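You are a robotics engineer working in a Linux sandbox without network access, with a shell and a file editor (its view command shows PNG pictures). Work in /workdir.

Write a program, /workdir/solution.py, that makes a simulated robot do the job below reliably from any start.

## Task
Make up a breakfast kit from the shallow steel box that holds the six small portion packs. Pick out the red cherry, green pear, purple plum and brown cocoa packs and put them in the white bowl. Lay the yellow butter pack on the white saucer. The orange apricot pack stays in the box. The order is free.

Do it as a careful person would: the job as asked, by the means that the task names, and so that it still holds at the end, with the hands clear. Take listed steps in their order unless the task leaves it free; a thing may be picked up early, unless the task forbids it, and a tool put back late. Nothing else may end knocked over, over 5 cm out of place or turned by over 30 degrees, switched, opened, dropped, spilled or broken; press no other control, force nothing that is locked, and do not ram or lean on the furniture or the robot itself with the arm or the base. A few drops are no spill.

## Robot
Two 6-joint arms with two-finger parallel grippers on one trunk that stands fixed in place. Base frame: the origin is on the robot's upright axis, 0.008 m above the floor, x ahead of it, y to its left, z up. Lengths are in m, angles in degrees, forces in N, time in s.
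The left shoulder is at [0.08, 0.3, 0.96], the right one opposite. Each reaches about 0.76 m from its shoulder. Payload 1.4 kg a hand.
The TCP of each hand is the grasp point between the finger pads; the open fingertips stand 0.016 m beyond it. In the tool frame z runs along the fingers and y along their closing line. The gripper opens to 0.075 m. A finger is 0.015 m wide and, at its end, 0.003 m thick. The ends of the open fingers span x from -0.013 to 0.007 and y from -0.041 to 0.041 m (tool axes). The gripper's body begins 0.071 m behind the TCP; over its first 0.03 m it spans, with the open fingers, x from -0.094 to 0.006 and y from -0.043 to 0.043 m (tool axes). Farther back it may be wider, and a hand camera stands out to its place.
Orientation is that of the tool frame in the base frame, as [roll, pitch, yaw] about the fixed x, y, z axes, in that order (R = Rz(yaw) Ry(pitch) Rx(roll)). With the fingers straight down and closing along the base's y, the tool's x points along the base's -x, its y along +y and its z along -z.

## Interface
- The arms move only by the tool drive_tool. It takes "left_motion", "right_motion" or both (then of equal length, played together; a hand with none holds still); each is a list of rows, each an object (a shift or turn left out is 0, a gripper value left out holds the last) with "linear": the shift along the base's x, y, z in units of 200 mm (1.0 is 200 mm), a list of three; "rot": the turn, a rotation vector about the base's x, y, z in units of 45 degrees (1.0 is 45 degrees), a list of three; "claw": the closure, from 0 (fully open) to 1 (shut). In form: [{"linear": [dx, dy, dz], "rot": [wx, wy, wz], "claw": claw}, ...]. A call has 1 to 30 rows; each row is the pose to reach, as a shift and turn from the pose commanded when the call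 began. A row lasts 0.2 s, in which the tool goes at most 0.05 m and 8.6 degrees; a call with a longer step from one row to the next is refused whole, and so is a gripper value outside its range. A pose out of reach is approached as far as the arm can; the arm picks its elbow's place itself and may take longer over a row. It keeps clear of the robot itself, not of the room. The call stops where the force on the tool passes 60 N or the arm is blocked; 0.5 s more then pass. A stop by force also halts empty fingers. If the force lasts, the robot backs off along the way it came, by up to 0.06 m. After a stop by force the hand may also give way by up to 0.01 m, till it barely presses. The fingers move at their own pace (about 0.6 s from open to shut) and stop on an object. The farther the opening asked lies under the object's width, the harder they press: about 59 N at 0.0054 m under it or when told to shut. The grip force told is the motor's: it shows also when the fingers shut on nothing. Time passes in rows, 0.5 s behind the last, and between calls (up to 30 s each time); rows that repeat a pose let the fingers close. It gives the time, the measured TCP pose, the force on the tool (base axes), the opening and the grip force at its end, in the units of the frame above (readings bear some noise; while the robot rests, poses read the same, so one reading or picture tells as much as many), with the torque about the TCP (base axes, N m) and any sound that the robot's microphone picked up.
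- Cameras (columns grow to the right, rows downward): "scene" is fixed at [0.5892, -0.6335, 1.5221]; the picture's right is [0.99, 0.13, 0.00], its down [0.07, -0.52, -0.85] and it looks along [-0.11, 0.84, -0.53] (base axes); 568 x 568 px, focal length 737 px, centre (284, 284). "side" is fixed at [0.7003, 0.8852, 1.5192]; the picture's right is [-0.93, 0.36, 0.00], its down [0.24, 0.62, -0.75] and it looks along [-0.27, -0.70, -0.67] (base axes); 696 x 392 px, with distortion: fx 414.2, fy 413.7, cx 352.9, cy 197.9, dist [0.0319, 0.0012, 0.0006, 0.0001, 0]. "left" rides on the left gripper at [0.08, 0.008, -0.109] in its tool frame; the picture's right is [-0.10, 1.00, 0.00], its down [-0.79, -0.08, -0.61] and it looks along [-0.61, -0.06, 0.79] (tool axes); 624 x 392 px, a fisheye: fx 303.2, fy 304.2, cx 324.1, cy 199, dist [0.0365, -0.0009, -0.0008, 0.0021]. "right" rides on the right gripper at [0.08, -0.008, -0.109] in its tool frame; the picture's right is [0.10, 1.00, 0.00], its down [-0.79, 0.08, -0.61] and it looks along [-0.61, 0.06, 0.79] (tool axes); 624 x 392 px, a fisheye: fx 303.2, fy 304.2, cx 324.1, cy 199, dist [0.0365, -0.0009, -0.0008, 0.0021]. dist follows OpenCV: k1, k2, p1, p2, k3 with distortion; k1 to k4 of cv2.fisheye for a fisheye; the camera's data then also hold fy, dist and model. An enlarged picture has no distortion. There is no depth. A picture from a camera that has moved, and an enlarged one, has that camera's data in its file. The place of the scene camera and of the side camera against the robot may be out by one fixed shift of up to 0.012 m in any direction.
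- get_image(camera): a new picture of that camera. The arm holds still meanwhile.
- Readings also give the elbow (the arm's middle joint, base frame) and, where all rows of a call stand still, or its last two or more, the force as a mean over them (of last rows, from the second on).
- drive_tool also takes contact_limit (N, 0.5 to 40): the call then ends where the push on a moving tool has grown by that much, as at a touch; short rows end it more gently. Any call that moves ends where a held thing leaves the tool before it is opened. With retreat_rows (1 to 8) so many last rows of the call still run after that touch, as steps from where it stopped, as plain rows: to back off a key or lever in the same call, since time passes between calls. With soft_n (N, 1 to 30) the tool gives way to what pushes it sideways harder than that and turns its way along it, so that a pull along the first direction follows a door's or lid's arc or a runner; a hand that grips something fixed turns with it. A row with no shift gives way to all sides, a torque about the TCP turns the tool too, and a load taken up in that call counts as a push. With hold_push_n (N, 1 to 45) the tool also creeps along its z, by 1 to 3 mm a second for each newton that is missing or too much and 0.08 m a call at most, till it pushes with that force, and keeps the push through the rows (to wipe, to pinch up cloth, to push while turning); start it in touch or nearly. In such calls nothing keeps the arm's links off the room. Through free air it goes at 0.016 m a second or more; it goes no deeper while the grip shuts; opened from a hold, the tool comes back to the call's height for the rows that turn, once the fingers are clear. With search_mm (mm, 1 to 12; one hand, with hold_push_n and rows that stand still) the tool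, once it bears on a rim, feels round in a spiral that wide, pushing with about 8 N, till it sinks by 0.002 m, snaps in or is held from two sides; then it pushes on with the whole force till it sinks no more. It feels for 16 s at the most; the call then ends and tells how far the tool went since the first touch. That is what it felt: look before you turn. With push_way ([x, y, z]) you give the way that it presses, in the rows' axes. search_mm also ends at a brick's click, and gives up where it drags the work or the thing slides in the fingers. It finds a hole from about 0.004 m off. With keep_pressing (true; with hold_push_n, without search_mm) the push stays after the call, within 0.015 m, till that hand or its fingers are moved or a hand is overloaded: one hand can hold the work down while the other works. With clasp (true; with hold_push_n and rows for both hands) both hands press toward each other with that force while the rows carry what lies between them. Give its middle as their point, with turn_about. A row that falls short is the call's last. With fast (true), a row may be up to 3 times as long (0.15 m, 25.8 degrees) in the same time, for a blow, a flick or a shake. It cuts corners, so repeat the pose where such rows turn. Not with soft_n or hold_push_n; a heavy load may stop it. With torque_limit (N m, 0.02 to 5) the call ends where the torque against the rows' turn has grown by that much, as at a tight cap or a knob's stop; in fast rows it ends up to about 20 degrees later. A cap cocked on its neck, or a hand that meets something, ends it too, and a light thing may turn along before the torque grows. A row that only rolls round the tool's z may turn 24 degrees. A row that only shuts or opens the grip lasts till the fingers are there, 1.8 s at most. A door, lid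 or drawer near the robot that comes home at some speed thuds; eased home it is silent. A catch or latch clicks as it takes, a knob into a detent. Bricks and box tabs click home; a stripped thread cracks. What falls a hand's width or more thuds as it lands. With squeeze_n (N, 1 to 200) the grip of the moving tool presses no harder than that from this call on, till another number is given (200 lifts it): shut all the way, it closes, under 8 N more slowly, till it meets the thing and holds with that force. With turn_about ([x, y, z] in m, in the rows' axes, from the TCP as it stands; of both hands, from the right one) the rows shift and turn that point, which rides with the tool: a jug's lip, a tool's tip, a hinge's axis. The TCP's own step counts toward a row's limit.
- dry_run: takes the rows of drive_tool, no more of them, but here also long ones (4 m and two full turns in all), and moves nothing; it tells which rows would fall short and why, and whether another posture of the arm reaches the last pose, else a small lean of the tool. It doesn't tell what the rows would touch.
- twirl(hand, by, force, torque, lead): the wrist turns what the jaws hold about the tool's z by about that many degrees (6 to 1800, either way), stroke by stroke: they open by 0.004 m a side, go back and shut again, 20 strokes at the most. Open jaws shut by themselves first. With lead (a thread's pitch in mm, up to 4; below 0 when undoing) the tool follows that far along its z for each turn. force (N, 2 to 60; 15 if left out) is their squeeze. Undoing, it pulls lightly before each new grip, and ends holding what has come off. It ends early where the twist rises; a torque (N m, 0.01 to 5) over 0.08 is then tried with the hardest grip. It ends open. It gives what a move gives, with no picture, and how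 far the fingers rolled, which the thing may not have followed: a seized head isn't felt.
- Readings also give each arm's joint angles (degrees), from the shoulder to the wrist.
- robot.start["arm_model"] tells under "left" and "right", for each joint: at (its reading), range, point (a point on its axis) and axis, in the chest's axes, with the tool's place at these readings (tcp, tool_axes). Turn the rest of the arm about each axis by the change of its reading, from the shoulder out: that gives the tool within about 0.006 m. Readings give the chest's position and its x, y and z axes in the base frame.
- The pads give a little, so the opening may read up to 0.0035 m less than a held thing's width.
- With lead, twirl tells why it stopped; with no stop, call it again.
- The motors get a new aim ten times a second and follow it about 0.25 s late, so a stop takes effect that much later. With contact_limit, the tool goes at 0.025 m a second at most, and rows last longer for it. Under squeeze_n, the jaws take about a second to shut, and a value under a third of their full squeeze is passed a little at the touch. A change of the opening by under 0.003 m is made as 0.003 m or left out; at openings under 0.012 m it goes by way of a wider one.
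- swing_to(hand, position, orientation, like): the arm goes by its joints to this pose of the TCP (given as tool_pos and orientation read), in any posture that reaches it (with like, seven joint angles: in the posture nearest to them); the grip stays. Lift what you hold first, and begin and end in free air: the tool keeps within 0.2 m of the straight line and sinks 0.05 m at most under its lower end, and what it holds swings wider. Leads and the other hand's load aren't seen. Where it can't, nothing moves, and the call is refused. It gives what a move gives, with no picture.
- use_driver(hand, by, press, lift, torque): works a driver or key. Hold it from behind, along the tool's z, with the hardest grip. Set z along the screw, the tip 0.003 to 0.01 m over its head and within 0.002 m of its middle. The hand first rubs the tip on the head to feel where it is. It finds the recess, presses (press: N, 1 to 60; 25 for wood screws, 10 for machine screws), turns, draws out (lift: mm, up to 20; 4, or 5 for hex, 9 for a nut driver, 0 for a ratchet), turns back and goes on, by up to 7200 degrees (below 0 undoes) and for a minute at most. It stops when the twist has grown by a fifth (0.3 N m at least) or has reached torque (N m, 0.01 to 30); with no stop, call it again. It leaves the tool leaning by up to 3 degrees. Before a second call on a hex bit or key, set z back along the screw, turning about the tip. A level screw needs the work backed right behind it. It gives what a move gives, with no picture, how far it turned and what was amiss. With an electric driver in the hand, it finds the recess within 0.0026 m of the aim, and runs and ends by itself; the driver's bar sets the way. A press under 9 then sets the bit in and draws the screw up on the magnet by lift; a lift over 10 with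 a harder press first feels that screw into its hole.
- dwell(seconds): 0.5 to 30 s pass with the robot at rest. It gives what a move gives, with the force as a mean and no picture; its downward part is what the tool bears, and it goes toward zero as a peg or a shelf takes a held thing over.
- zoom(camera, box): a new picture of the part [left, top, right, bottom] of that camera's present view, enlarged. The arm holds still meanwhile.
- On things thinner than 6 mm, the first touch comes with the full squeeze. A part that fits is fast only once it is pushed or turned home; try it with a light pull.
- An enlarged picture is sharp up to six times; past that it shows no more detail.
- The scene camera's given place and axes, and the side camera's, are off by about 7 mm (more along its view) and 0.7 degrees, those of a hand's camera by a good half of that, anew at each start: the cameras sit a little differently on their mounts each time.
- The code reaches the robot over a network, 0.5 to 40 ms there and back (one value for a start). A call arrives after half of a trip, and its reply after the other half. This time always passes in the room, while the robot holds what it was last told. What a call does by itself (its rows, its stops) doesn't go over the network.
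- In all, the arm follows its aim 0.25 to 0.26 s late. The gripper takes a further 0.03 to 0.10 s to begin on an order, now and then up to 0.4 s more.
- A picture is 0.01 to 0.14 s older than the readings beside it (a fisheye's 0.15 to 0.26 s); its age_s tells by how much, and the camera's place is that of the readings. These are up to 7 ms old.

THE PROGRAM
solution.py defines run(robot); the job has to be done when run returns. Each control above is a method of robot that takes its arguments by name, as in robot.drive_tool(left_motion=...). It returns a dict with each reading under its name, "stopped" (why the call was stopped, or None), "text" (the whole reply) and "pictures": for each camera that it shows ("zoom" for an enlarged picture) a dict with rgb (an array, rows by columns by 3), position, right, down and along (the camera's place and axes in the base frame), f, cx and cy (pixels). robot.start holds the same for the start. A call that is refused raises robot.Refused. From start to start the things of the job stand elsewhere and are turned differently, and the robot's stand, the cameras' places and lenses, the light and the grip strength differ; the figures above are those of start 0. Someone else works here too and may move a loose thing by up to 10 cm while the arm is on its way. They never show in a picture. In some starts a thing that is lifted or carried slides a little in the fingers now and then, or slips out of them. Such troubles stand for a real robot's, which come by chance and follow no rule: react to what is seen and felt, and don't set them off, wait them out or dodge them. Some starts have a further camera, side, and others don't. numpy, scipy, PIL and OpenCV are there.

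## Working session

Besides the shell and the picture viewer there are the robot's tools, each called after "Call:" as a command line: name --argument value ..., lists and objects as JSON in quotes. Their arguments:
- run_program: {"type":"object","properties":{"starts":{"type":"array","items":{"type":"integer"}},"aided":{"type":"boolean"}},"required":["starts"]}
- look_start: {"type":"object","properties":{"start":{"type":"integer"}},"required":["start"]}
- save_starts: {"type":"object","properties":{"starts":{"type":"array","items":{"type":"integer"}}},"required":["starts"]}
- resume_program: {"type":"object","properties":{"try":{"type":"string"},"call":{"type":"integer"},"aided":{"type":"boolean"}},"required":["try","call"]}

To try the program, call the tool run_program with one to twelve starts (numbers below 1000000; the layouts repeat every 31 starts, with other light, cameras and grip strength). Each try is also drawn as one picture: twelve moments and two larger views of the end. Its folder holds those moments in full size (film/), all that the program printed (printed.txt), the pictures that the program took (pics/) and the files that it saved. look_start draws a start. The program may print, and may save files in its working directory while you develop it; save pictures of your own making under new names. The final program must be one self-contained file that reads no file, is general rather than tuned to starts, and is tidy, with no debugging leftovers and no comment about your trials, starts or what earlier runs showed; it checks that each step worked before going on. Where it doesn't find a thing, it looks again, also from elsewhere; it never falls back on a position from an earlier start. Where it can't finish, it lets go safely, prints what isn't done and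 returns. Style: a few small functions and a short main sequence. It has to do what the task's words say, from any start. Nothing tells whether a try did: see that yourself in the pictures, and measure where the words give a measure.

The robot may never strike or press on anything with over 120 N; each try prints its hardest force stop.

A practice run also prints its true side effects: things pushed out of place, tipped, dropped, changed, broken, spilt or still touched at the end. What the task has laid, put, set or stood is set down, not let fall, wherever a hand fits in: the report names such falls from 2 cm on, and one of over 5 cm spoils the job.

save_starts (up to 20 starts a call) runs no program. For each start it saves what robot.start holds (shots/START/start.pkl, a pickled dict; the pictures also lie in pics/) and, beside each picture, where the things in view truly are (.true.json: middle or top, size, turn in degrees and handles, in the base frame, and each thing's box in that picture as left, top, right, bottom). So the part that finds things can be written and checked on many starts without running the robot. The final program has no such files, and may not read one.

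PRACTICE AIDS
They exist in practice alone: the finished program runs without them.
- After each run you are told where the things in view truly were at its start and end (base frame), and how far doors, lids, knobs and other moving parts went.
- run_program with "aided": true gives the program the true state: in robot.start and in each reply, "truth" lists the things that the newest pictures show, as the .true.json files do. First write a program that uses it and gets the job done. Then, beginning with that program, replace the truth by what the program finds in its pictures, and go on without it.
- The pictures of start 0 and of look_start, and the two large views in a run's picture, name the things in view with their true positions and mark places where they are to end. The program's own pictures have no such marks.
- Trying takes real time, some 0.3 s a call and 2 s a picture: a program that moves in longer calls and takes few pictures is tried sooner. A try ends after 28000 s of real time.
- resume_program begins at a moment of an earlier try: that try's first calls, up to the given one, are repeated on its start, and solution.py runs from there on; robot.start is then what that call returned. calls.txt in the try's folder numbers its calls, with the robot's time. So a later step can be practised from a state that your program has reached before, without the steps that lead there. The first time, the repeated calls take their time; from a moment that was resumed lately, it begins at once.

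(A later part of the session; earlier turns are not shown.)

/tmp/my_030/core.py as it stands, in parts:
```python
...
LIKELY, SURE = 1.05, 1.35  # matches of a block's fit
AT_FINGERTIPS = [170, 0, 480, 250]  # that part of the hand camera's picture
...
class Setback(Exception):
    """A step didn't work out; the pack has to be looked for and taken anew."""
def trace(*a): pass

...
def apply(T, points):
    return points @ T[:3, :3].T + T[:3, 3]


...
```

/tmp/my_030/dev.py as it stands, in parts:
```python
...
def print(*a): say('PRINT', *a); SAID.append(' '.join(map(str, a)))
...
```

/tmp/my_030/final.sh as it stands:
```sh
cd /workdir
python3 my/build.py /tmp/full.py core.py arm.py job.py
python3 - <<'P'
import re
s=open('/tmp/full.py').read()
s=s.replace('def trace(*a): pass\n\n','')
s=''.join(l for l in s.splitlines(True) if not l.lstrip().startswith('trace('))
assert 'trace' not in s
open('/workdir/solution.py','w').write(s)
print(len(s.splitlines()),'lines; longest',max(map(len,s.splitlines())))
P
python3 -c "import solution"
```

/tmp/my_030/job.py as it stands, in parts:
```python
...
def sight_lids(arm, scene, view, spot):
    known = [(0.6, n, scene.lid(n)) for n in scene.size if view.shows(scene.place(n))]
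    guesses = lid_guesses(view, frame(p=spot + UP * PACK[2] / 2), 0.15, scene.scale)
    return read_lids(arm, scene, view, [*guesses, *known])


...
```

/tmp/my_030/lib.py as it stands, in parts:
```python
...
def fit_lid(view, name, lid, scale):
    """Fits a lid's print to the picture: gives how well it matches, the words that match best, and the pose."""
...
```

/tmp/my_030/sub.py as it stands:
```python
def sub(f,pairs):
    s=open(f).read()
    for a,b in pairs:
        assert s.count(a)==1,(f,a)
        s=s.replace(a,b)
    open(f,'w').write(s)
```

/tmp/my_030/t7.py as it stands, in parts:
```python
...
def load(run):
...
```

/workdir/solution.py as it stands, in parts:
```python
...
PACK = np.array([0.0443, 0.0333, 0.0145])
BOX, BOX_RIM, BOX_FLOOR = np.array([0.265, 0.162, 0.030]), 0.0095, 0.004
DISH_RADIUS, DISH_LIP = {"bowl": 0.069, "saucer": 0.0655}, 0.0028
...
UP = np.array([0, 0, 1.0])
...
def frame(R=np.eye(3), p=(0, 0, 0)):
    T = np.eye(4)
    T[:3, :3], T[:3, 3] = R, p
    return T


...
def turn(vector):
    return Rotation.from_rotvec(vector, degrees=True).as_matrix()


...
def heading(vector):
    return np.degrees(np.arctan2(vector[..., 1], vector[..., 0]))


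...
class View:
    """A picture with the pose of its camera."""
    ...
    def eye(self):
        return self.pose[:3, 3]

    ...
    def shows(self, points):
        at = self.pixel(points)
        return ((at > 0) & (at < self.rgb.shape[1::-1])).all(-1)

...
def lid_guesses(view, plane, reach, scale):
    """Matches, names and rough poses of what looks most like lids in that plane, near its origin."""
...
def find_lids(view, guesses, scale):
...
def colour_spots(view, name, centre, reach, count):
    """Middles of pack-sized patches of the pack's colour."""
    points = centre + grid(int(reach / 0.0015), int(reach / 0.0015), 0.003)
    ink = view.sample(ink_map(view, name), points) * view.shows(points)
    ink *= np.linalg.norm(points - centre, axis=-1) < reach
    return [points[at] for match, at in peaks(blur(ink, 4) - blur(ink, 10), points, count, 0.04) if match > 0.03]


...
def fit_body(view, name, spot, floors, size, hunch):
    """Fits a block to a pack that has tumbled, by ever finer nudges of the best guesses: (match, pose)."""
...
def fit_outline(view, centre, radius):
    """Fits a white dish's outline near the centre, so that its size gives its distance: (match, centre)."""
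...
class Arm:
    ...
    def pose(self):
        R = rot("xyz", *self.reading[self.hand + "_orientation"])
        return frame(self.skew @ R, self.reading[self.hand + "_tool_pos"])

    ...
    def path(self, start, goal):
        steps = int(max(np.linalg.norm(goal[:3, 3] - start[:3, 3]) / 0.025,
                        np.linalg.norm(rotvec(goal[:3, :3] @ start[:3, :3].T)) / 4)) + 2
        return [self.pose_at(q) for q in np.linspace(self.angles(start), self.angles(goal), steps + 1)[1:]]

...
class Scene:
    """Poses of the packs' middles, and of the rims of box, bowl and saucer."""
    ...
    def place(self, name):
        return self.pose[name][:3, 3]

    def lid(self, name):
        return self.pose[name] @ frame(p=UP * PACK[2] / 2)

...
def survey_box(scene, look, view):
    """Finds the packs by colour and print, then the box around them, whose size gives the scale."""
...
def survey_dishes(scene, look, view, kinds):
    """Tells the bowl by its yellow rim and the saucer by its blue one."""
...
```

View /workdir/my/a.png

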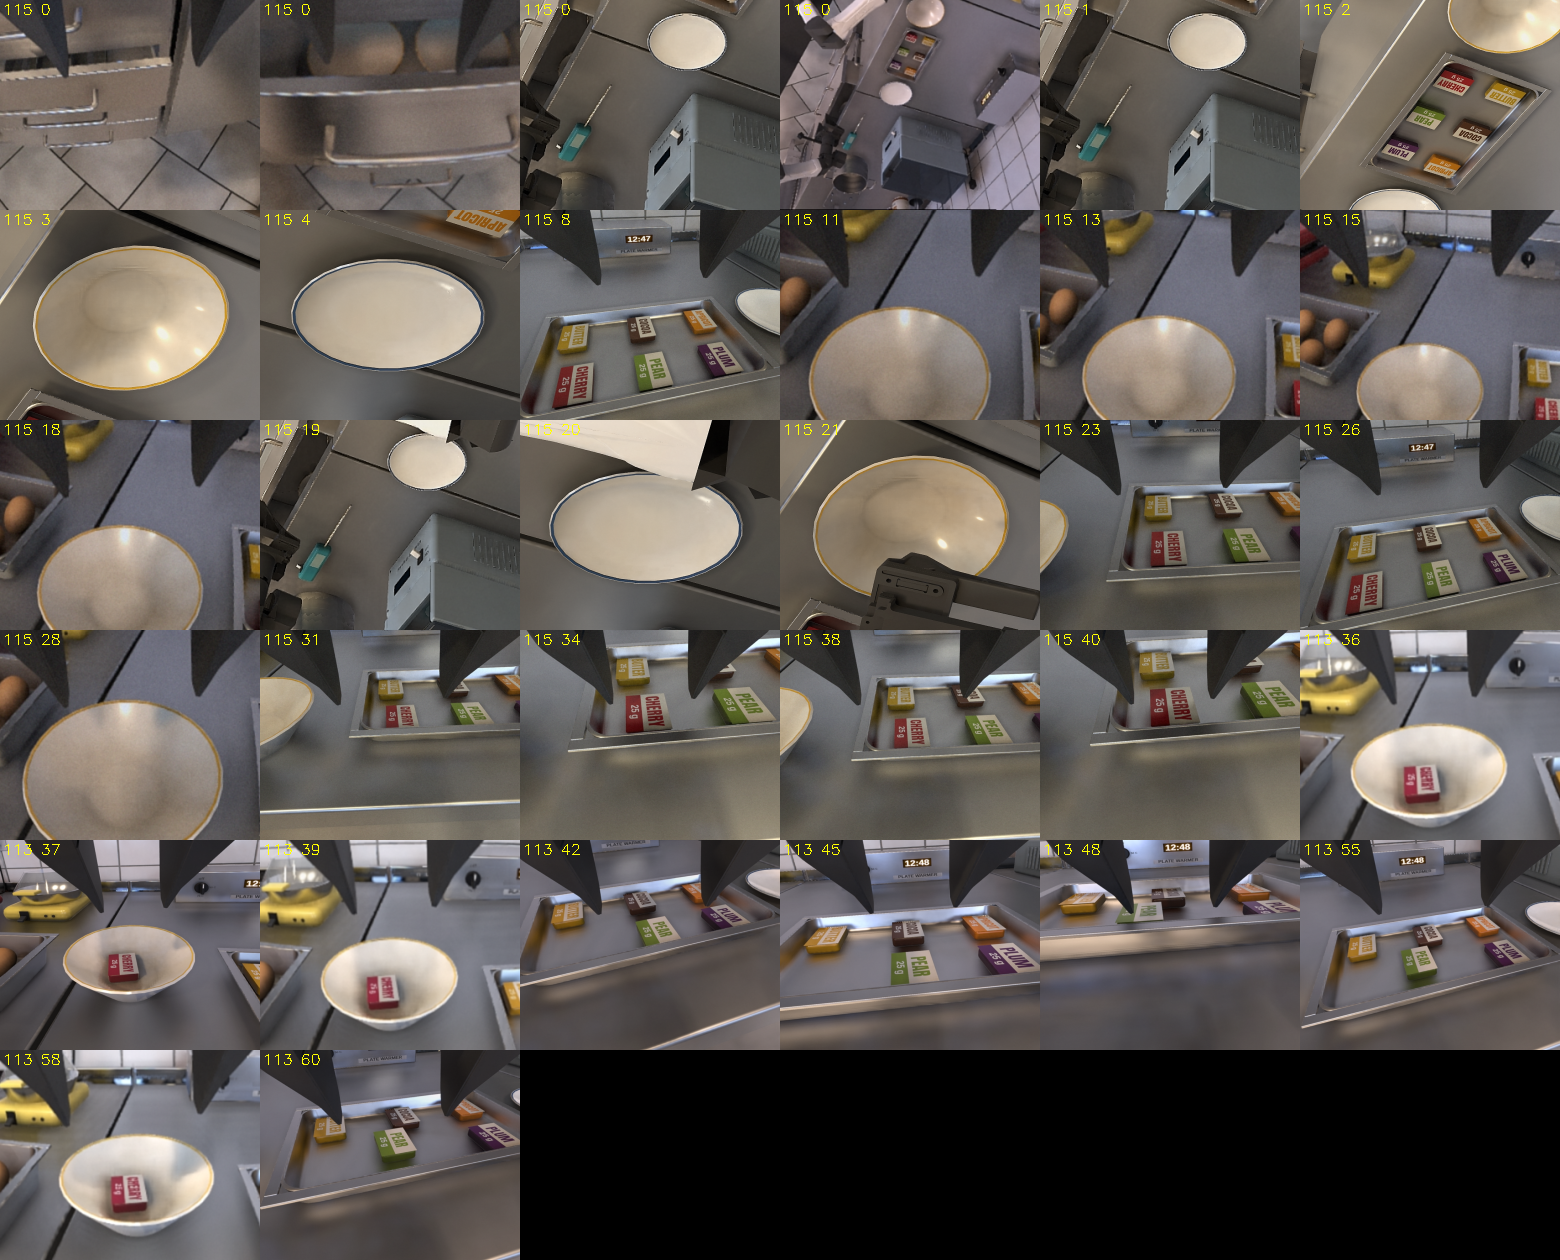

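```bash
cd /workdir && cat runs/030_start115/pics/011_left.json; echo; cat my/dev.py | head -80; cat my/b.sh; ls my
```

```text
{"position": [0.3786, 0.4383, 1.0941], "right": [-0.2933, 0.9552, 0.0402], "down": [0.5089, 0.1204, 0.8524], "along": [0.8093, 0.2704, -0.5214], "f": 303.2, "cx": 324.1, "cy": 199.0, "fy": 304.2, "dist": [0.0365, -0.0009, -0.0008, 0.0021], "model": "fisheye", "age_s": 0.224}


# ---- development harness
import pickle, traceback, time
np.set_printoptions(precision=3, suppress=True, linewidth=250)
LOG, TRUTH, NPIC, DRV, RAW = [], {}, [0], [], []
def _f(x):
    if isinstance(x, dict): return ' '.join(f'{k}={_f(v)}' for k, v in x.items())
    if isinstance(x, (float, np.floating)): return f'{x:.3g}'
    return str(x)
def _err(scene, n):
    key = {'box': 'fruit pan', 'bowl': 'cereal bowl', 'saucer': 'saucer'}.get(n, n + ' portion')
    if key not in TRUTH: return f'{n[:3]} {scene.place(n)}'
    t = TRUTH[key]; c = np.array(t['centre'])
    if n not in INK: c[2] = t['foot_top_z'][1]
    return f'{n[:3]} {np.round((scene.place(n) - c) * 1000).astype(int)}'
OUT = []
def say(*a): OUT.append(' '.join(_f(x) for x in a))
def trace(tag, *a):
    if tag == 'drive':
        arm, A = a; o = ''; T = arm.pose_at(arm.angles(frame(arm.skew @ A[:3, :3], A[:3, 3])) - arm.lead); DRV.append((T, arm.pose, arm.lead, arm.gap, NPIC[0])); r = arm.reading; P = arm.pose
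        say(f'#{NPIC[0]} to', T[:3, 3], 'tilt', np.degrees(np.arccos(-T[2, 2])), 'err', np.round((P[:3, 3] - T[:3, 3]) * 1000, 1), 'Fz', r[arm.hand + '_wrist_force'][2], 'gap', arm.gap, o, r['stopped'] or '', [f'{k}:{v}' for k, v in r.items() if 'reach' in k or 'sound' in k or 'hear' in k] or '')
    elif tag == 'survey':
        s = a[0]; say('survey scale', s.scale, s.radius, *[_err(s, n) for n in s.pose])
    elif tag == 'packs':
        arm, s, names = a; say(f'  #{NPIC[0]} packs skew', np.round(rotvec(arm.skew), 1), *[_err(s, n) for n in names + ['box']])
    elif tag == 'dish': say(f'  #{NPIC[0]} dish', _err(a[0], a[1]), *a[2:])
    elif tag == 'body':
        say('   body', a[0], a[1], a[2][:3, 3], 'tilt', np.degrees(np.arccos(abs(a[2][2, 2]).clip(0, 1)))); LOG[-1].setdefault('fits', []).append(a)
    elif tag == 'lid':
        if a[1] > 0.55: say('      lid', *a)
    else: say('  ', tag, *a)
class Spy:
    def __init__(s, robot): s.robot = robot; s.start = robot.start; s.Refused = robot.Refused; s.see(robot.start)
    def see(s, r):
        for t in r.get('truth') or []:
            old = TRUTH.get(t['name'])
            if old and 'size' in t and t['name'] != 'egg' and np.linalg.norm(np.subtract(old['centre'], t['centre'])) > 0.003: say('        TRUE', t['name'], t['centre'], t['yaw'], t['tilt'], 'was', old['centre'])
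            TRUTH[t['name']] = t
    def __getattr__(s, k):
        def call(**kw):
            r = getattr(s.robot, k)(**kw); NPIC[0] += 1; s.see(r)
            if k == 'drive_tool': RAW.append((NPIC[0], kw, {a: b for a, b in r.items() if a not in ('pictures', 'truth')}))
            return r
        return call
_look = Arm.look
def look(self, box=None):
    v = _look(self, box)
    LOG.append(dict(n=NPIC[0], lens={k: x for k, x in v.lens.items() if k != 'rgb'}, pose=v.pose, tool=self.pose, gap=self.gap, truth=dict(TRUTH), scene=pickle.loads(pickle.dumps(SC[0].__dict__)) if SC else None))
    return v
Arm.look = look
SC = []
_init = Scene.__init__
def init(self): _init(self); SC[:] = [self]
Scene.__init__ = init
_run, _print = run, print
def print(*a): say('PRINT', *a); SAID.append(' '.join(map(str, a)))
SAID = []
def run(robot):
    t = time.process_time(); LOG.clear(); DRV.clear(); TRUTH.clear(); OUT.clear(); NPIC[0] = 0; RAW[:] = [(0, {}, {a: b for a, b in robot.start.items() if a not in ('pictures', 'truth')})]
    try: _run(Spy(robot))
    except Exception: print(traceback.format_exc()[-900:])
    _print('; '.join(dict.fromkeys(x[:60] for x in SAID[:-1]))[:400], len(SAID), SAID[-1:]); SAID.clear()
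    open('trace.txt', 'w').write('\n'.join(OUT) + '\n'); pickle.dump(LOG, open('log.pkl', 'wb')); pickle.dump(DRV, open('drv.pkl', 'wb')); pickle.dump(RAW, open('raw.pkl', 'wb'))
cd /workdir; python3 my/build.py my/lib.py core.py arm.py job.py && python3 my/build.py solution.py core.py arm.py job.py dev.py && python3 -c "import solution"
a.png
arm.py
arm_old.py
b.png
b.sh
base.py
bi.sh
body.py
box.pkl
build.py
core.py
corner.py
dev.py
ds.py
e2.py
e3.py
ends.py
ev.py
final.sh
inject.py
job.py
kin.py
labels.txt
lib.py
m0.png
m1.png
m2.png
mont.py
nofixed.py
noside.py
plan.py
sheet.py
sub.py
t1.py
t10.py
t11.py
t12.py
t13.py
t14.py
t15.py
t16.py
t17.py
t18.py
t19.py
t2.py
t20.py
t21.py
t22.py
t23.py
t24.py
t25.py
t26.py
t27.py
t28.py
t29.py
t3.py
t30.py
t31.py
t32.py
t33.py
t4.py
t40.py
t41.py
t42.py
t43.py
t5.py
t50.py
t51.py
t52.py
t53.py
t54.py
t55.py
t56.py
t57.py
t58.py
t59.py
t6.py
t7.py
t8.py
t9.py
tmpl.pkl
tmpl.py
tmpl2.py
tr.sh
truth.py
vis.py
```

```bash
cd /workdir && cat > my/t60.py <<'E'
import sys,json,cv2,numpy as np
sys.path.insert(0,'/workdir')
from solution import *
np.set_printoptions(precision=4,suppress=True,linewidth=200)
D='runs/030_start115/pics/'
def pic(n):
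    d=json.load(open(D+n+'.json')); d['rgb']=cv2.imread(D+n+'.png')[...,::-1].copy(); return d
scene=Scene()
seq=iter(['002_zoom','003_zoom','004_zoom'])
look=lambda box=None: View(pic(next(seq)))
v=View(pic('001_scene'))
survey_box(scene,look,v); print(scene.scale,{n:scene.place(n) for n in scene.pose}, heading(scene.pose['box'][:3,0]))
survey_dishes(scene,look,v,['bowl','saucer']); print(scene.radius,scene.place('bowl'),scene.place('saucer'))
v=View(pic('008_zoom'))
middle = scene.place("box") - UP * (BOX[2] - BOX_FLOOR - PACK[2] / 2)
known = [(0.6, n, scene.lid(n)) for n in scene.size if v.shows(scene.place(n))]
lids=find_lids(v,[*lid_guesses(v, frame(p=middle + UP * PACK[2] / 2), 0.15, scene.scale),*known],scene.scale)
for n,l in lids.items(): print(n,l[:3,3],l[:3,2],heading(l[:3,0]))
for n in ['011_left','013_left','015_left','018_left','028_left']:
    v=View(pic(n)); print(n,fit_outline(v,scene.place('bowl'),scene.radius['bowl']+DISH_LIP))
E
python3 my/t60.py
```

```text
1.0177576398400623 {'box': array([0.5861, 0.245 , 0.9196]), 'pear': array([0.5465, 0.2418, 0.9009]), 'plum': array([0.5539, 0.1621, 0.9009]), 'apricot': array([0.63  , 0.1579, 0.9009]), 'butter': array([0.613 , 0.3374, 0.9009]), 'cocoa': array([0.6214, 0.2477, 0.9009]), 'cherry': array([0.539 , 0.3214, 0.9009])} 95.25000000000003
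{'bowl': np.float64(0.06919713827792263), 'saucer': np.float64(0.07135859870817864)} [0.507  0.4816 0.9466] [0.638  0.0119 0.9086]
011_left (np.float64(0.4849192613270658), array([0.4828, 0.4912, 0.9155]))
013_left (np.float64(0.5043874682631964), array([0.4838, 0.4884, 0.9163]))
015_left (np.float64(0.34355725095599615), array([0.4771, 0.4864, 0.918 ]))
018_left (np.float64(0.4027380201463138), array([0.482 , 0.4893, 0.9143]))
028_left (np.float64(0.5548131046115258), array([0.4834, 0.4915, 0.9173]))
```

View /workdir/runs/030_start115/pics/011_left.png

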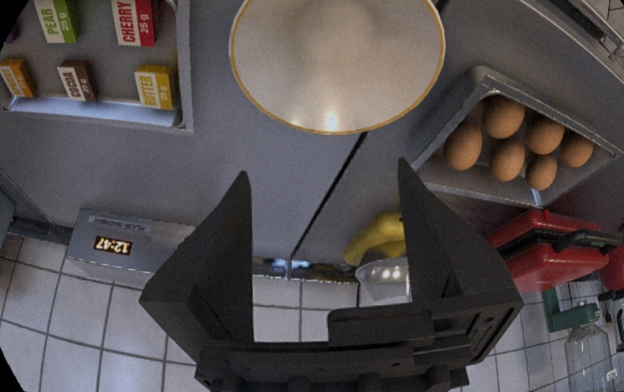

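Call:
save_starts --starts '[115]'

```text
shots/115: start.pkl, pics/000_scene.true.json, pics/000_right.true.json, pics/000_left.true.json, pics/000_side.true.json
```

View /workdir/runs/030_start115/pics/002_zoom.png

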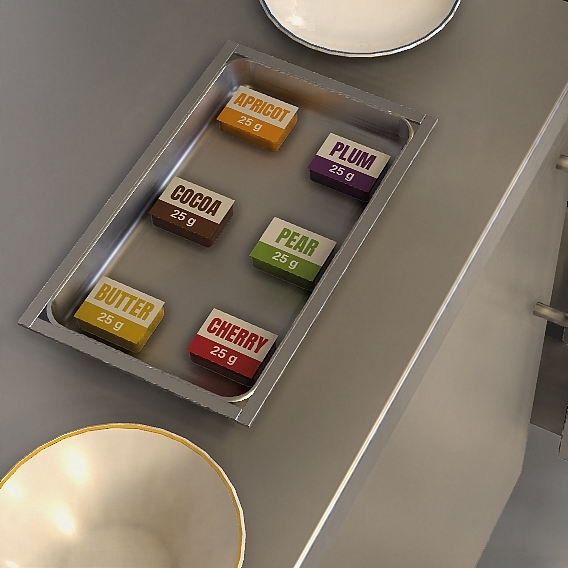

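```bash
cd /workdir && python3 - <<'E'
import json,glob
seen={}
for f in glob.glob('shots/115/pics/*.true.json'):
    d=json.load(open(f))
    for t in (d if isinstance(d,list) else d.get('things',d)):
        seen[t['name']]=t
for n,t in seen.items():
    if any(k in n for k in ('portion','fruit','bowl','saucer')): print(t)
E
cat runs/030_start115/pics/001_scene.json; echo; cat runs/030_start115/pics/008_zoom.json; cat >> my/t60.py <<'E'
v=View(pic('008_zoom'))
for m,n,g in sorted([*lid_guesses(v, frame(p=middle + UP * PACK[2] / 2), 0.15, scene.scale),*known],key=itemgetter(0),reverse=True):
    r=fit_lid(v,n,g,scene.scale); print(round(m,2),n,g[:3,3],round(r[0],2),r[1][0],r[2][:3,3],r[2][:3,2])
E
python3 my/t60.py
```

```text
{'name': 'cherry portion', 'centre': [0.519, 0.327, 0.873], 'size': [0.046, 0.035, 0.014], 'yaw': -174.0, 'tilt': 0, 'foot_top_z': [0.866, 0.88], 'box': [113, 366, 132, 373]}
{'name': 'cereal bowl', 'centre': [0.487, 0.487, 0.891], 'size': [0.148, 0.141, 0.058], 'yaw': 171.0, 'tilt': 0, 'foot_top_z': [0.862, 0.92], 'box': [138, 344, 234, 416]}
{'name': 'pear portion', 'centre': [0.527, 0.248, 0.873], 'size': [0.046, 0.035, 0.014], 'yaw': -174.0, 'tilt': 0, 'foot_top_z': [0.866, 0.88], 'box': [79, 357, 100, 368]}
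{'name': 'plum portion', 'centre': [0.535, 0.168, 0.873], 'size': [0.046, 0.035, 0.014], 'yaw': -174.0, 'tilt': 0, 'foot_top_z': [0.866, 0.88], 'box': [49, 351, 68, 361]}
{'name': 'cocoa portion', 'centre': [0.601, 0.255, 0.873], 'size': [0.046, 0.035, 0.014], 'yaw': -174.0, 'tilt': 0, 'foot_top_z': [0.866, 0.88], 'box': [94, 361, 127, 384]}
{'name': 'butter portion', 'centre': [0.593, 0.345, 0.873], 'size': [0.046, 0.035, 0.014], 'yaw': -174.0, 'tilt': 0, 'foot_top_z': [0.866, 0.88], 'box': [135, 375, 148, 385]}
{'name': 'saucer', 'centre': [0.62, 0.019, 0.872], 'size': [0.151, 0.144, 0.021], 'yaw': -108.0, 'tilt': 0, 'foot_top_z': [0.862, 0.883], 'box': [-1, 330, 63, 375]}
{"position": [0.1662, 0.7724, 1.7774], "right": [-0.8531, -0.5217, 0.0], "down": [-0.402, 0.6573, -0.6375], "along": [0.3326, -0.5438, -0.7705], "f": 780.3, "cx": 284.0, "cy": 284.0, "age_s": 0.098}
{"position": [0.3988, 0.2714, 1.1061], "right": [0.1958, 0.98, 0.0351], "down": [0.4445, -0.1205, 0.8877], "along": [0.8741, -0.1582, -0.4592], "f": 481.5, "cx": 309.6, "cy": 467.4, "age_s": 0.228}1.0177576398400623 {'box': array([0.5861, 0.245 , 0.9196]), 'pear': array([0.5465, 0.2418, 0.9009]), 'plum': array([0.5539, 0.1621, 0.9009]), 'apricot': array([0.63  , 0.1579, 0.9009]), 'butter': array([0.613 , 0.3374, 0.9009]), 'cocoa': array([0.6214, 0.2477, 0.9009]), 'cherry': array([0.539 , 0.3214, 0.9009])} 95.25000000000003
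{'bowl': np.float64(0.06919713827792263), 'saucer': np.float64(0.07135859870817864)} [0.507  0.4816 0.9466] [0.638  0.0119 0.9086]
011_left (np.float64(0.4849192613270658), array([0.4828, 0.4912, 0.9155]))
013_left (np.float64(0.5043874682631964), array([0.4838, 0.4884, 0.9163]))
015_left (np.float64(0.34355725095599615), array([0.4771, 0.4864, 0.918 ]))
018_left (np.float64(0.4027380201463138), array([0.482 , 0.4893, 0.9143]))
028_left (np.float64(0.5548131046115258), array([0.4834, 0.4915, 0.9173]))
0.77 pear [0.5051 0.364  0.9081] 0.3 cocoa [0.4878 0.35   0.9386] [ 0.2098 -0.0473  0.9766]
0.77 pear [0.5149 0.1174 0.9081] -0.09 butter [0.5687 0.0474 0.8237] [ 0.2742 -0.1757  0.9455]
0.75 pear [0.4825 0.3288 0.9081] 0.37 pear [0.4593 0.3124 0.9644] [ 0.584  -0.0089  0.8117]
0.74 plum [0.5713 0.2781 0.9081] 0.45 plum [0.5402 0.2779 0.9472] [ 0.3476 -0.0691  0.9351]
0.74 plum [0.46   0.2189 0.9081] -0.03 cocoa [0.5016 0.1846 0.7919] [0.6244 0.2507 0.7398]
0.73 plum [0.4558 0.2006 0.9081] 0.11 butter [0.4717 0.1753 0.8415] [0.1541 0.1362 0.9786]
0.73 pear [0.584  0.3922 0.9081] 0.01 pear [0.6401 0.4292 0.8514] [ 0.0057 -0.3385  0.941 ]
0.73 plum [0.5502 0.0879 0.9081] 0.14 plum [0.6159 0.0109 0.8229] [0.4625 0.3328 0.8218]
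0.73 plum [0.6418 0.4119 0.9081] 0.01 butter [0.7461 0.4695 0.8235] [-0.1824 -0.5058  0.8431]
0.72 apricot [0.4797 0.3105 0.9081] 0.24 apricot [0.4666 0.302  0.9425] [ 0.4491 -0.0681  0.8909]
0.72 plum [0.5826 0.3725 0.9081] 0.08 apricot [0.7442 0.457  0.7328] [0.2442 0.1579 0.9568]
0.72 plum [0.6234 0.4049 0.9081] -0.05 cocoa [0.6722 0.4338 0.8657] [-0.0404 -0.2383  0.9704]
0.6 pear [0.5465 0.2418 0.9081] 0.03 cocoa [0.5643 0.233  0.8865] [-0.0008 -0.4128  0.9108]
0.6 plum [0.5539 0.1621 0.9081] -0.13 cocoa [0.548  0.1638 0.9154] [0.1717 0.0716 0.9825]
0.6 apricot [0.63   0.1579 0.9081] 0.15 cocoa [0.7102 0.1221 0.8421] [-0.0765  0.0339  0.9965]
0.6 butter [0.613  0.3374 0.9081] -0.0 cocoa [0.5694 0.3201 0.9526] [-0.1596 -0.332   0.9297]
0.6 cocoa [0.6214 0.2477 0.9081] -0.06 pear [0.5421 0.2549 0.9807] [ 0.1789 -0.0248  0.9836]
0.6 cherry [0.539  0.3214 0.9081] -0.09 cocoa [0.5474 0.3238 0.896 ] [-0.1567  0.1612  0.9744]
```

```bash
cd /workdir && nproc && cat > my/t61.py <<'E'
import os
os.environ['OMP_NUM_THREADS']='1'; os.environ['OPENBLAS_NUM_THREADS']='1'
import sys,json,cv2,glob,copy,numpy as np
from multiprocessing import Pool
sys.path.insert(0,'/workdir')
from solution import *
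cv2.setNumThreads(1)
np.set_printoptions(precision=4,suppress=True,linewidth=200)
def pic(f):
    d=json.load(open(f)); d['rgb']=cv2.imread(f[:-4]+'png')[...,::-1].copy(); return d
def one(D):
    F=[f for f in sorted(glob.glob(D+'/pics/*.json')) if '/000' not in f and 'true' not in f]
    scene=Scene(); seq=iter(F[1:]); look=lambda box=None: View(pic(next(seq)))
    v=View(pic(F[0])); survey_box(scene,look,v)
    if 'box' not in scene.pose: return D+' no box'
    f=[f for f in F if 'zoom' in f and json.load(open(f))['position'][2]<1.25][0]
    v=View(pic(f)); middle = scene.place("box") - UP * (BOX[2] - BOX_FLOOR - PACK[2])
    best={}
    for dz in (0,-0.025,0.025):
        l=find_lids(v,lid_guesses(v, frame(p=middle+UP*dz), 0.15, scene.scale),scene.scale)
        if len(l)>len(best): best=l
    err=np.median([scene.lid(n)[:3,3]-best[n][:3,3] for n in best if n in scene.pose],0)
    out=[len(find_lids(v,lid_guesses(v, frame(p=middle-err+UP*dz/1000), 0.15, scene.scale),scene.scale)) for dz in range(-40,41,5)]
    return f'{D[5:]} err {np.round(err*1000).astype(int)} cam {v.eye[2]-middle[2]+err[2]:.3f} {out}'
with Pool() as p:
    for r in p.imap(one,sorted(glob.glob('runs/026_*')+glob.glob('runs/030_*'))): print(r,flush=True)
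E
time python3 my/t61.py
```

```text
2
026_start100 err [0 8 2] cam 0.201 [6, 6, 6, 6, 6, 6, 6, 6, 6, 6, 6, 6, 5, 4, 1, 0, 0]
026_start101 err [-25   9  -5] cam 0.195 [3, 5, 5, 6, 6, 6, 6, 6, 6, 6, 6, 6, 5, 5, 3, 0, 0]
026_start102 err [ 2 16  9] cam 0.199 [6, 6, 6, 6, 6, 6, 6, 6, 6, 6, 6, 5, 4, 1, 0, 0, 0]
026_start103 err [-2 12 -6] cam 0.209 [6, 6, 6, 6, 6, 6, 6, 6, 6, 6, 6, 5, 5, 3, 1, 0, 0]
026_start104 err [-12 -17   3] cam 0.201 [5, 6, 6, 6, 6, 6, 6, 6, 6, 6, 6, 6, 6, 1, 0, 0, 0]
026_start105 err [-8  2 -6] cam 0.171 [2, 4, 4, 6, 6, 6, 6, 6, 6, 6, 6, 6, 1, 0, 0, 0, 0]
026_start106 err [15  9  5] cam 0.195 [5, 5, 6, 6, 6, 6, 6, 6, 6, 6, 6, 6, 4, 2, 0, 0, 0]
026_start107 err [-3  0  5] cam 0.205 [5, 6, 6, 6, 6, 6, 6, 6, 6, 6, 6, 6, 5, 4, 1, 0, 0]
026_start108 err [-13  -6 -11] cam 0.204 [4, 5, 6, 6, 6, 6, 6, 6, 6, 6, 6, 6, 6, 3, 0, 0, 0]
026_start109 err [-3 13 -8] cam 0.200 [3, 5, 6, 6, 6, 6, 6, 6, 6, 6, 6, 5, 5, 4, 2, 0, 0]
026_start110 err [-4 -6  4] cam 0.195 [4, 4, 6, 6, 6, 6, 6, 6, 6, 6, 6, 5, 5, 4, 2, 1, 0]
026_start111 err [ 2  0 -9] cam 0.190 [4, 4, 6, 6, 6, 6, 6, 6, 6, 6, 6, 6, 6, 3, 0, 0, 0]
030_start112 err [-31 -10  -1] cam 0.189 [6, 6, 6, 6, 6, 6, 6, 6, 6, 6, 5, 2, 2, 0, 0, 0, 0]
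030_start113 err [-15  31 -13] cam 0.175 [1, 4, 4, 5, 6, 6, 6, 6, 6, 6, 6, 6, 5, 5, 3, 1, 0]
030_start114 err [ 0 14  8] cam 0.198 [6, 6, 6, 6, 6, 6, 6, 6, 6, 6, 6, 6, 2, 1, 0, 0, 0]
030_start115 err [22 -9 29] cam 0.227 [6, 6, 6, 6, 6, 6, 6, 6, 6, 6, 6, 6, 4, 3, 0, 0, 0]
030_start116 err [-6 19 -2] cam 0.196 [4, 5, 6, 6, 6, 6, 6, 6, 6, 6, 6, 6, 5, 5, 0, 0, 0]
030_start117 err [-3  5  0] cam 0.173 [3, 4, 6, 6, 6, 6, 6, 6, 6, 6, 6, 6, 5, 2, 0, 0, 0]
030_start118 err [  5 -10  28] cam 0.218 [6, 6, 6, 6, 6, 6, 6, 6, 6, 6, 6, 5, 4, 2, 0, 0, 0]
030_start119 err [24  2 12] cam 0.177 [5, 6, 6, 6, 6, 6, 6, 6, 6, 6, 6, 4, 2, 1, 0, 0, 0]
030_start120 err [-18   7 -13] cam 0.186 [1, 5, 5, 6, 6, 6, 6, 6, 6, 6, 6, 6, 5, 5, 1, 0, 0]
030_start121 err [24  8 -5] cam 0.193 [4, 4, 6, 6, 6, 6, 6, 6, 6, 6, 6, 5, 4, 2, 2, 1, 0]
030_start122 err [ 4 -5 13] cam 0.213 [6, 6, 6, 6, 6, 6, 6, 6, 6, 6, 6, 4, 3, 2, 1, 1, 0]
030_start123 err [-14   5 -14] cam 0.202 [4, 4, 6, 6, 6, 6, 6, 6, 6, 6, 6, 5, 2, 0, 0, 0, 0]
real	2m45.490s
user	5m9.867s
sys	0m8.908s
```

```bash
cd /workdir && python3 - <<'E'
import cv2,numpy as np
D='runs/030_start113/pics/'
T=[cv2.rotate(cv2.imread(D+n+'_zoom.png'),cv2.ROTATE_180) for n in ('042','045','048','055')]
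cv2.imwrite('my/a.png',np.vstack([np.hstack(T[:2]),np.hstack(T[2:])]))
E
sed -n 30,52p runs/030_start113/calls.txt; sed -n 296,318p solution.py
```

```text
30 46.2 s zoom
31 48.4 s drive_tool
32 48.4 s get_image
33 52.0 s drive_tool
34 52.0 s zoom
35 54.9 s drive_tool
36 56.2 s drive_tool
37 56.2 s zoom
38 58.5 s drive_tool
39 58.5 s zoom
40 61.2 s drive_tool
41 63.4 s drive_tool
42 64.7 s drive_tool
43 66.5 s drive_tool
44 68.4 s drive_tool
45 68.4 s zoom
46 71.9 s drive_tool
47 72.0 s get_image
48 75.3 s drive_tool
49 75.4 s zoom
50 78.1 s drive_tool
51 79.4 s drive_tool
52 79.4 s zoom
    length, at, outer = np.linalg.norm(out, axis=2), edges @ half, edges.min(1) == -1
    out *= (width / length * np.sign((out * at).sum(2)))[..., None]
    at += p[:, None]
    step = np.linalg.norm(view.sample(image, at + out) - view.sample(image, at - out), axis=2)
    spill = np.average(view.sample(ink, at + out * (1 + 0.002 / width)), 1, length * outer)
    return np.average(np.tanh(step / 0.4), 1, length ** 0.5 * np.where(outer, 1, 0.4)) - 0.4 * spill


def body_guesses(view, spot, floors, size, hunch, count=18000):
    """Turns and middles of a block seen near the spot: on any face, leaning, or turned as the hunch has it."""
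    rng = np.random.default_rng(0)
    R = rot("Z", rng.uniform(0, 180, count)) @ rng.choice(rot("XY", [0, 90, 0], [0, 0, 90]), count)
    R = turn(rng.normal(0, 20, (count, 3)) * rng.integers(0, 2, (count, 1))) @ R
    R[::20] = hunch
    height = rng.choice(floors, count) + np.abs(R[:, 2]) @ size / 2
    return R, along_ray(view.eye, spot + rng.normal(0, 0.007, (count, 3)), height[:, None])


def fittest(match, brood, keep):
    """The best guess of each brood, for the best broods."""
    best = match.reshape(-1, brood).argmax(1) + np.arange(0, len(match), brood)
    return best[np.argsort(-match[best])[:int(keep)]]
```

View /workdir/my/a.png

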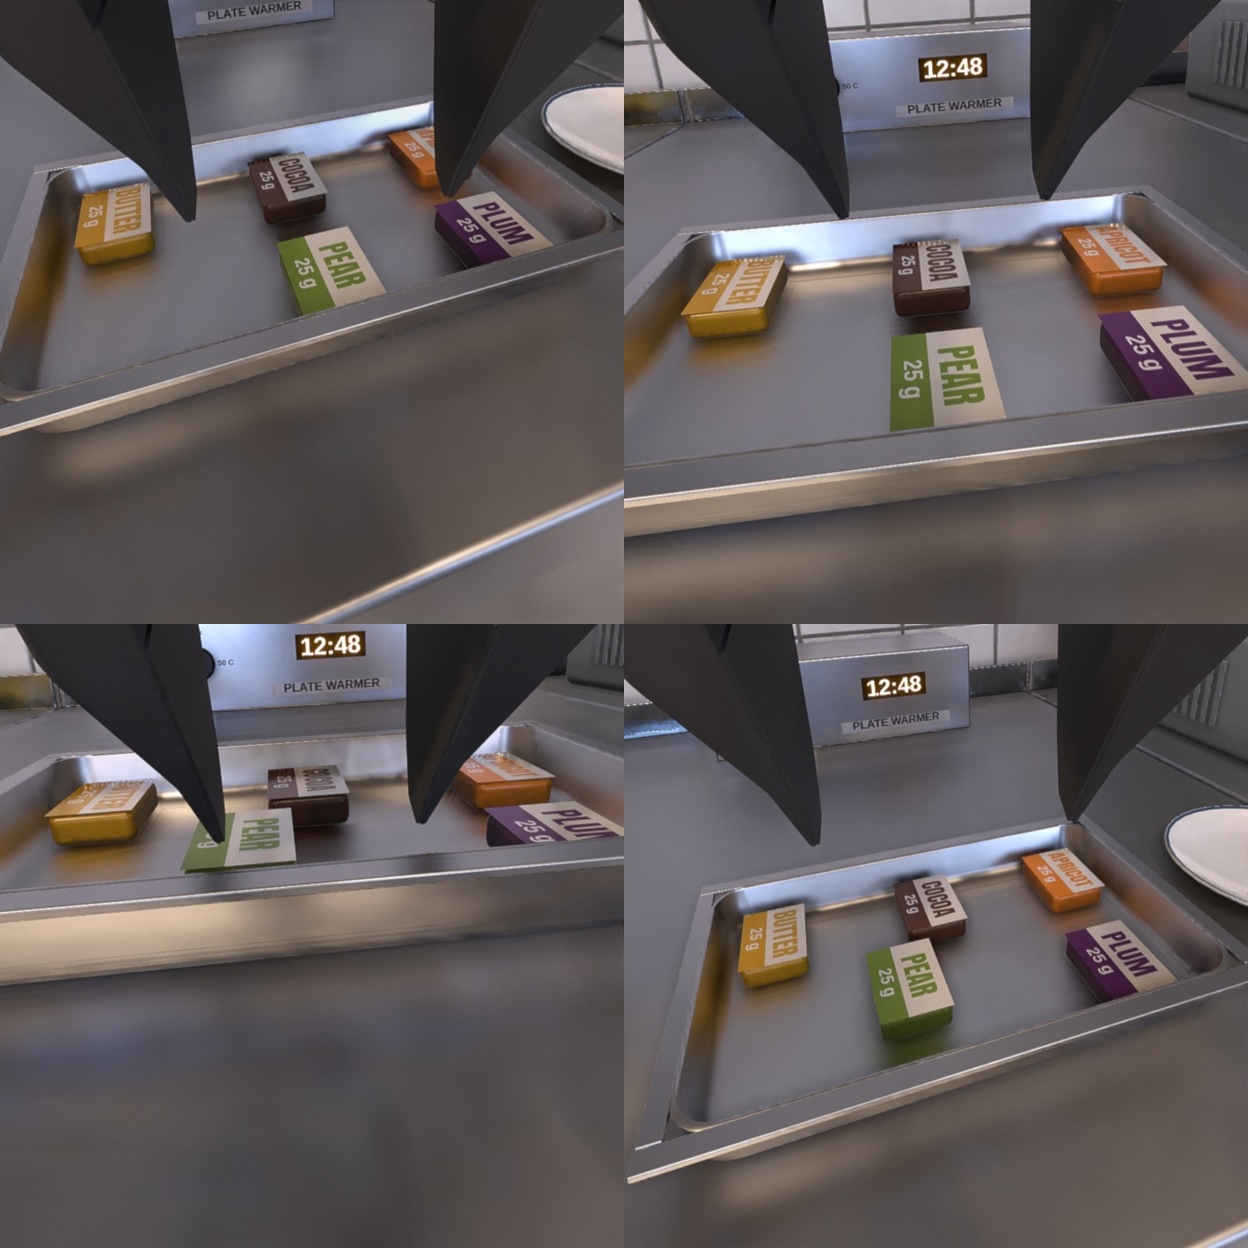

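```bash
cd /workdir && cat > my/t62.py <<'E'
import os
os.environ['OMP_NUM_THREADS']='1'; os.environ['OPENBLAS_NUM_THREADS']='1'
import sys,json,cv2,glob,copy,numpy as np
from multiprocessing import Pool
sys.path.insert(0,'/workdir')
from solution import *
cv2.setNumThreads(1)
np.set_printoptions(precision=4,suppress=True,linewidth=200)
def pic(f):
    d=json.load(open(f)); d['rgb']=cv2.imread(f[:-4]+'png')[...,::-1].copy(); return d
def one(D):
    F=[f for f in sorted(glob.glob(D+'/pics/*.json')) if '/000' not in f and 'true' not in f]
    scene=Scene(); seq=iter(F[1:]); look=lambda box=None: View(pic(next(seq)))
    v=View(pic(F[0])); survey_box(scene,look,v)
    out=[]
    for a,b in zip(F,F[1:]):
        if 'zoom' in a and 'zoom' in b:
            A,B=View(pic(a)),View(pic(b))
            if A.eye[2]<1.25 and 0.005<A.eye[2]-B.eye[2]<0.08 and np.abs(A.pose-B.pose)[:3,:3].max()<0.04 and np.hypot(*(A.eye-B.eye)[:2])<0.03:
                mid=scene.place('box')-UP*0.025
                l=find_lids(A,lid_guesses(A,frame(p=mid),0.15,scene.scale),scene.scale)
                if not l: continue
                z=np.median([x[:3,2] for x in l.values()],0)
                fwd=A.pose[:3,2]*0.97-A.pose[:3,1]*0.0
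                tA,tB=A.eye+0.135*A.pose[:3,2],B.eye+0.135*B.pose[:3,2]
                name=min(l,key=lambda n:np.linalg.norm(l[n][:3,3]-tB))
                R=turn(np.degrees(np.cross(z,UP)))
                lid=frame(R,tA-R@tA)@l[name]; B.pose=frame(R,tB-R@tB)@B.pose
                place=lid[:3,3]-UP*PACK[2]/2; floor=place[2:]-PACK[2]/2
                m,p=fit_body(B,name,place,floor,scene.pack,lid[:3,:3])
                s=f'{D[14:]} {b[-13:-10]} {name:7s} fit {m:.2f} {np.round((p[:3,3]-place)@lid[:3,:3]*1000).astype(int)}'
                for sp in colour_spots(B,name,place,0.11,1):
                    m,p=fit_body(B,name,sp,floor,scene.pack,lid[:3,:3])
                    s+=f' | spot {np.round((sp-place)@lid[:3,:2]*1000).astype(int)} {m:.2f} {np.round((p[:3,3]-place)@lid[:3,:3]*1000).astype(int)}'
                l2=find_lids(B,lid_guesses(B,frame(p=lid[:3,3]),0.11,scene.scale),scene.scale)
                if name in l2: s+=f' | lid {np.round((l2[name]-lid)[:3,3]@lid[:3,:3]*1000).astype(int)}'
                out.append(s)
    return '\n'.join(out)
with Pool() as p:
    for r in p.imap(one,sorted(glob.glob('runs/030_*'))): print(r,flush=True)
E
time python3 my/t62.py
```

```text
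112 021 cherry  fit 0.91 [4 1 4] | spot [-8 -7] 0.91 [5 1 4] | lid [1 2 0]
112 050 pear    fit 0.95 [-31  -1   0] | spot [-17 -11] 0.95 [-30  -1   1] | lid [-1 -1  0]
112 078 plum    fit 0.88 [ 4 -1  2] | lid [-3  0 -2]
112 105 cocoa   fit 1.43 [ 2 -2  1] | spot [21 -1] 1.43 [ 3 -2  1]
113 019 cherry  fit 0.91 [-65 -13   5] | spot [-11 -10] 0.89 [-67 -14   4] | lid [-1 -3  0]
113 048 pear    fit 1.10 [-18 -25   1] | spot [-15 -37] 1.12 [-16 -25   2] | lid [-15 -25   2]
113 066 pear    fit 1.39 [ 5 -2  3] | spot [10 -8] 1.39 [ 7 -2  3] | lid [ 0 -1  0]
113 097 apricot fit 1.28 [-5 -4  0] | spot [15 -5] 1.27 [-7 -4  0]
114 016 cherry  fit 1.38 [ 1 -3  3] | spot [ -2 -12] 1.39 [ 2 -3  4] | lid [ 0 -3  1]
114 019 cherry  fit 1.26 [ 0 -1  2] | spot [ 0 -9] 1.26 [ 0 -1  2] | lid [ 0 -1  0]
114 047 pear    fit 1.34 [ 3 -2  4] | spot [-9 -9] 1.33 [ 3 -2  4] | lid [-1 -2  1]
114 078 plum    fit 1.04 [0 0 2] | spot [-6 -9] 1.05 [1 0 3] | lid [-1  0  1]
114 106 cocoa   fit 1.51 [ 4 -1 -2] | spot [33 -1] 1.48 [ 6 -2 -2]
114 132 butter  fit 1.30 [3 0 4] | spot [24 -2] 1.30 [6 0 5]
114 153 butter  fit 1.31 [ 1 -1  2] | spot [21 -1] 1.33 [ 3 -1  3]
115 160 butter  fit 1.38 [0 2 1] | spot [24 -1] 1.37 [0 2 0]
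116 019 cherry  fit 1.51 [ 4 -1  4] | spot [-12  -7] 1.52 [ 3 -1  3] | lid [0 0 0]
116 046 pear    fit 1.47 [ 2 -2  4] | spot [-3 -6] 1.47 [ 2 -2  4] | lid [ 0 -1  1]
116 074 plum    fit 1.42 [0 2 2] | spot [-3 -6] 1.48 [3 2 4] | lid [0 2 1]
116 103 cocoa   fit 1.50 [1 2 2] | spot [21 -2] 1.49 [3 1 3] | lid [-1  2  0]
116 129 butter  fit 1.46 [1 2 2] | spot [21 -2] 1.46 [2 2 2] | lid [-1  2  1]
117 018 cherry  fit 0.79 [-27  -8   1]
117 047 pear    fit 0.88 [-83  -1   0]
117 075 plum    fit 0.92 [-65   7   2]
117 103 cocoa   fit 1.33 [ 5 -2  1] | spot [27 -2] 1.32 [ 5 -2  1]
118 025 cherry  fit 1.60 [1 0 1] | spot [18 -2] 1.61 [2 0 2] | lid [ 0  1 -1]
118 087 plum    fit 1.07 [5 2 1] | spot [-3 -6] 1.08 [6 2 1] | lid [ 0  3 -3]
118 117 butter  fit 1.01 [15  8  1] | spot [28 14] 1.21 [48  5 12] | lid [ 0  4 -2]
118 149 butter  fit 1.36 [1 0 0] | spot [27 -1] 1.35 [1 0 0]
119 020 cherry  fit 0.82 [-30  -9   1]
119 049 pear    fit 0.96 [-75   1   2]
119 077 plum    fit 0.97 [-71   8   2]
119 105 cocoa   fit 1.31 [ 1 -1  1] | spot [18 -1] 1.31 [ 2 -1  2]
119 136 butter  fit 1.42 [ 3 -2 -4] | spot [ 9 -2] 1.42 [ 0 -3 -5]
120 048 pear    fit 0.96 [-33  -1   0] | spot [-12  -3] 0.96 [-31  -1   1] | lid [-2 -1 -2]
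120 078 cocoa   fit 1.01 [27  5  1] | spot [27  7] 1.00 [38  9  5]
121 021 cherry  fit 0.91 [-66 -12   2] | spot [-10 -11] 0.89 [-30 -10   2]
121 050 pear    fit 0.93 [-33  -1   0] | spot [-13 -11] 1.02 [-66  -1   2] | lid [ 0 -1 -1]
121 079 plum    fit 1.10 [-70  10   1]
121 111 cocoa   fit 1.53 [3 0 2] | spot [24  0] 1.53 [3 0 2] | lid [0 0 0]
121 139 butter  fit 1.53 [2 1 3] | spot [21 -3] 1.53 [3 1 4] | lid [0 2 0]
122 019 cherry  fit 0.89 [ 0 -1  3]
122 048 pear    fit 0.93 [ 1 -1  2] | spot [-15  -9] 0.93 [ 3 -1  3] | lid [-1  0  0]
122 077 plum    fit 1.04 [2 0 2] | spot [-6 -9] 1.04 [ 2 -1  2] | lid [ 0  0 -1]
122 104 cocoa   fit 1.43 [-1 -1  1] | spot [24  0] 1.43 [-1 -1  1] | lid [-5  0 -2]
122 132 butter  fit 1.32 [2 2 1] | spot [24  0] 1.33 [1 2 1]
123 050 pear    fit 0.88 [-65  -1   2]
123 079 plum    fit 0.95 [-74  10   3]
real	1m40.516s
user	3m1.493s
sys	0m9.885s
```

```bash
cd /workdir && grep -n "def line_up" -A 18 my/job.py && grep -n "def check_box" -A 8 my/job.py && cat my/sub.py
```

```text
411:def line_up(arm, scene, name, grasp, gap):
412-    """Brings the fingers just over the pack, and sideways as a look from there calls for: (entry, grasp)."""
413-    entry = arm.above(plan_entry(scene, name, grasp, gap), 0)
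414-    place, across = scene.place(name), way(heading(grasp[:3, 1]))
415-    floor = place[2:] - scene.size[name][2] / 2
416-    for _ in range(3):
417-        arm.travel(entry, scene.level, gap)
418-        match, pose = fit_body(arm.look(AT_FINGERTIPS), name, place, floor, scene.pack, scene.hunch[name][:3, :3])
419-        miss = (pose[:3, 3] - place) @ across
420-        trace("lineup", name, match, miss * 1000, 0)
421-        if match < LIKELY or not 0.002 < abs(miss) < 0.012:
422-            break
423-        shift = frame(p=miss * across)
424-        place, entry, grasp = apply(shift, place), shift @ entry, shift @ grasp
425-    return entry, grasp
426-
427-
428-def pick(arm, scene, name, entry, grasp, gap, width):
429-    """Closes the fingers on the pack; gives its pose in the hand."""
512:def check_box(arm, scene):
513-    middle = scene.place("box") - UP * (BOX[2] - BOX_FLOOR - PACK[2] / 2)
514-    with attempt(arm.robot, "box"):
515-        arm.travel(plan_view(arm, scene, middle, 0.28), scene.level, FULL_GAP)
516-        sight_lids(arm, scene, arm.look(AT_FINGERTIPS), middle)
517-
518-
519-def misplaced(scene):
520-    return [name for name in INK if not scene.lies_in(name, JOB.get(name, "box"))]
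def sub(f,pairs):
    s=open(f).read()
    for a,b in pairs:
        assert s.count(a)==1,(f,a)
        s=s.replace(a,b)
    open(f,'w').write(s)
```

```bash
cd /workdir && python3 - <<'E'
import sys; sys.path.insert(0,'my')
from sub import sub
sub('my/job.py',[
('''def line_up(arm, scene, name, grasp, gap):
''','''def sight_closely(arm, scene, name, place):
    """How far from the place the pack under the fingers lies; zero if too little of it shows."""
    view, half = arm.look(AT_FINGERTIPS), UP * scene.size[name][2] / 2
    lids = find_lids(view, lid_guesses(view, frame(p=place + half), 0.11, scene.scale), scene.scale)
    if name in lids:
        return (apply(lids[name], -UP * PACK[2] / 2) - place) * [1, 1, 0]
    match, pose = fit_body(view, name, place, (place - half)[2:], scene.pack, scene.hunch[name][:3, :3])
    offset = (pose[:3, 3] - place) * [1, 1, 0]
    return offset * (match > LIKELY and np.linalg.norm(offset) < IN_PLACE)


def line_up(arm, scene, name, grasp, gap):
'''),
('''    floor = place[2:] - scene.size[name][2] / 2
''',''),
('''        match, pose = fit_body(arm.look(AT_FINGERTIPS), name, place, floor, scene.pack, scene.hunch[name][:3, :3])
        miss = (pose[:3, 3] - place) @ across
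        trace("lineup", name, match, miss * 1000, 0)
        if match < LIKELY or not 0.002 < abs(miss) < 0.012:
            break
        shift = frame(p=miss * across)
''','''        offset = sight_closely(arm, scene, name, place)
        trace("lineup", name, offset * 1000, offset @ across * 1000, 0)
        if np.linalg.norm(offset) > IN_PLACE:
            raise Setback("it no longer lies where it was seen")
        if abs(offset @ across) < 0.002:
            break
        shift = frame(p=offset @ across * across)
'''),
('''def check_box(arm, scene):
''','''def check_box(arm, scene):
    """Measures the packs in the box, also at other heights than the map has for them."""
'''),
('''        sight_lids(arm, scene, arm.look(AT_FINGERTIPS), middle)
''','''        view = arm.look(AT_FINGERTIPS)
        for rise in (-0.008, -0.04, 0.025):
            if len(sight_lids(arm, scene, view, middle + rise * UP)) >= min(len(scene.untouched), 3):
                return
'''),
])
E
grep -n "^LIKELY" my/core.py && sed -i 's/^LIKELY, SURE = \(.*\)$/LIKELY, SURE = \1\nIN_PLACE = 0.012  # a pack farther than this from where it was seen needs a new grasp/' my/core.py && sh my/final.sh && grep -n "IN_PLACE" solution.py
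```

```text
47:LIKELY, SURE = 1.05, 1.35  # matches of a block's fit
1129 lines; longest 120
56:IN_PLACE = 0.012  # a pack farther than this from where it was seen needs a new grasp
990:    return offset * (match > LIKELY and np.linalg.norm(offset) < IN_PLACE)
1000:        if np.linalg.norm(offset) > IN_PLACE:
```

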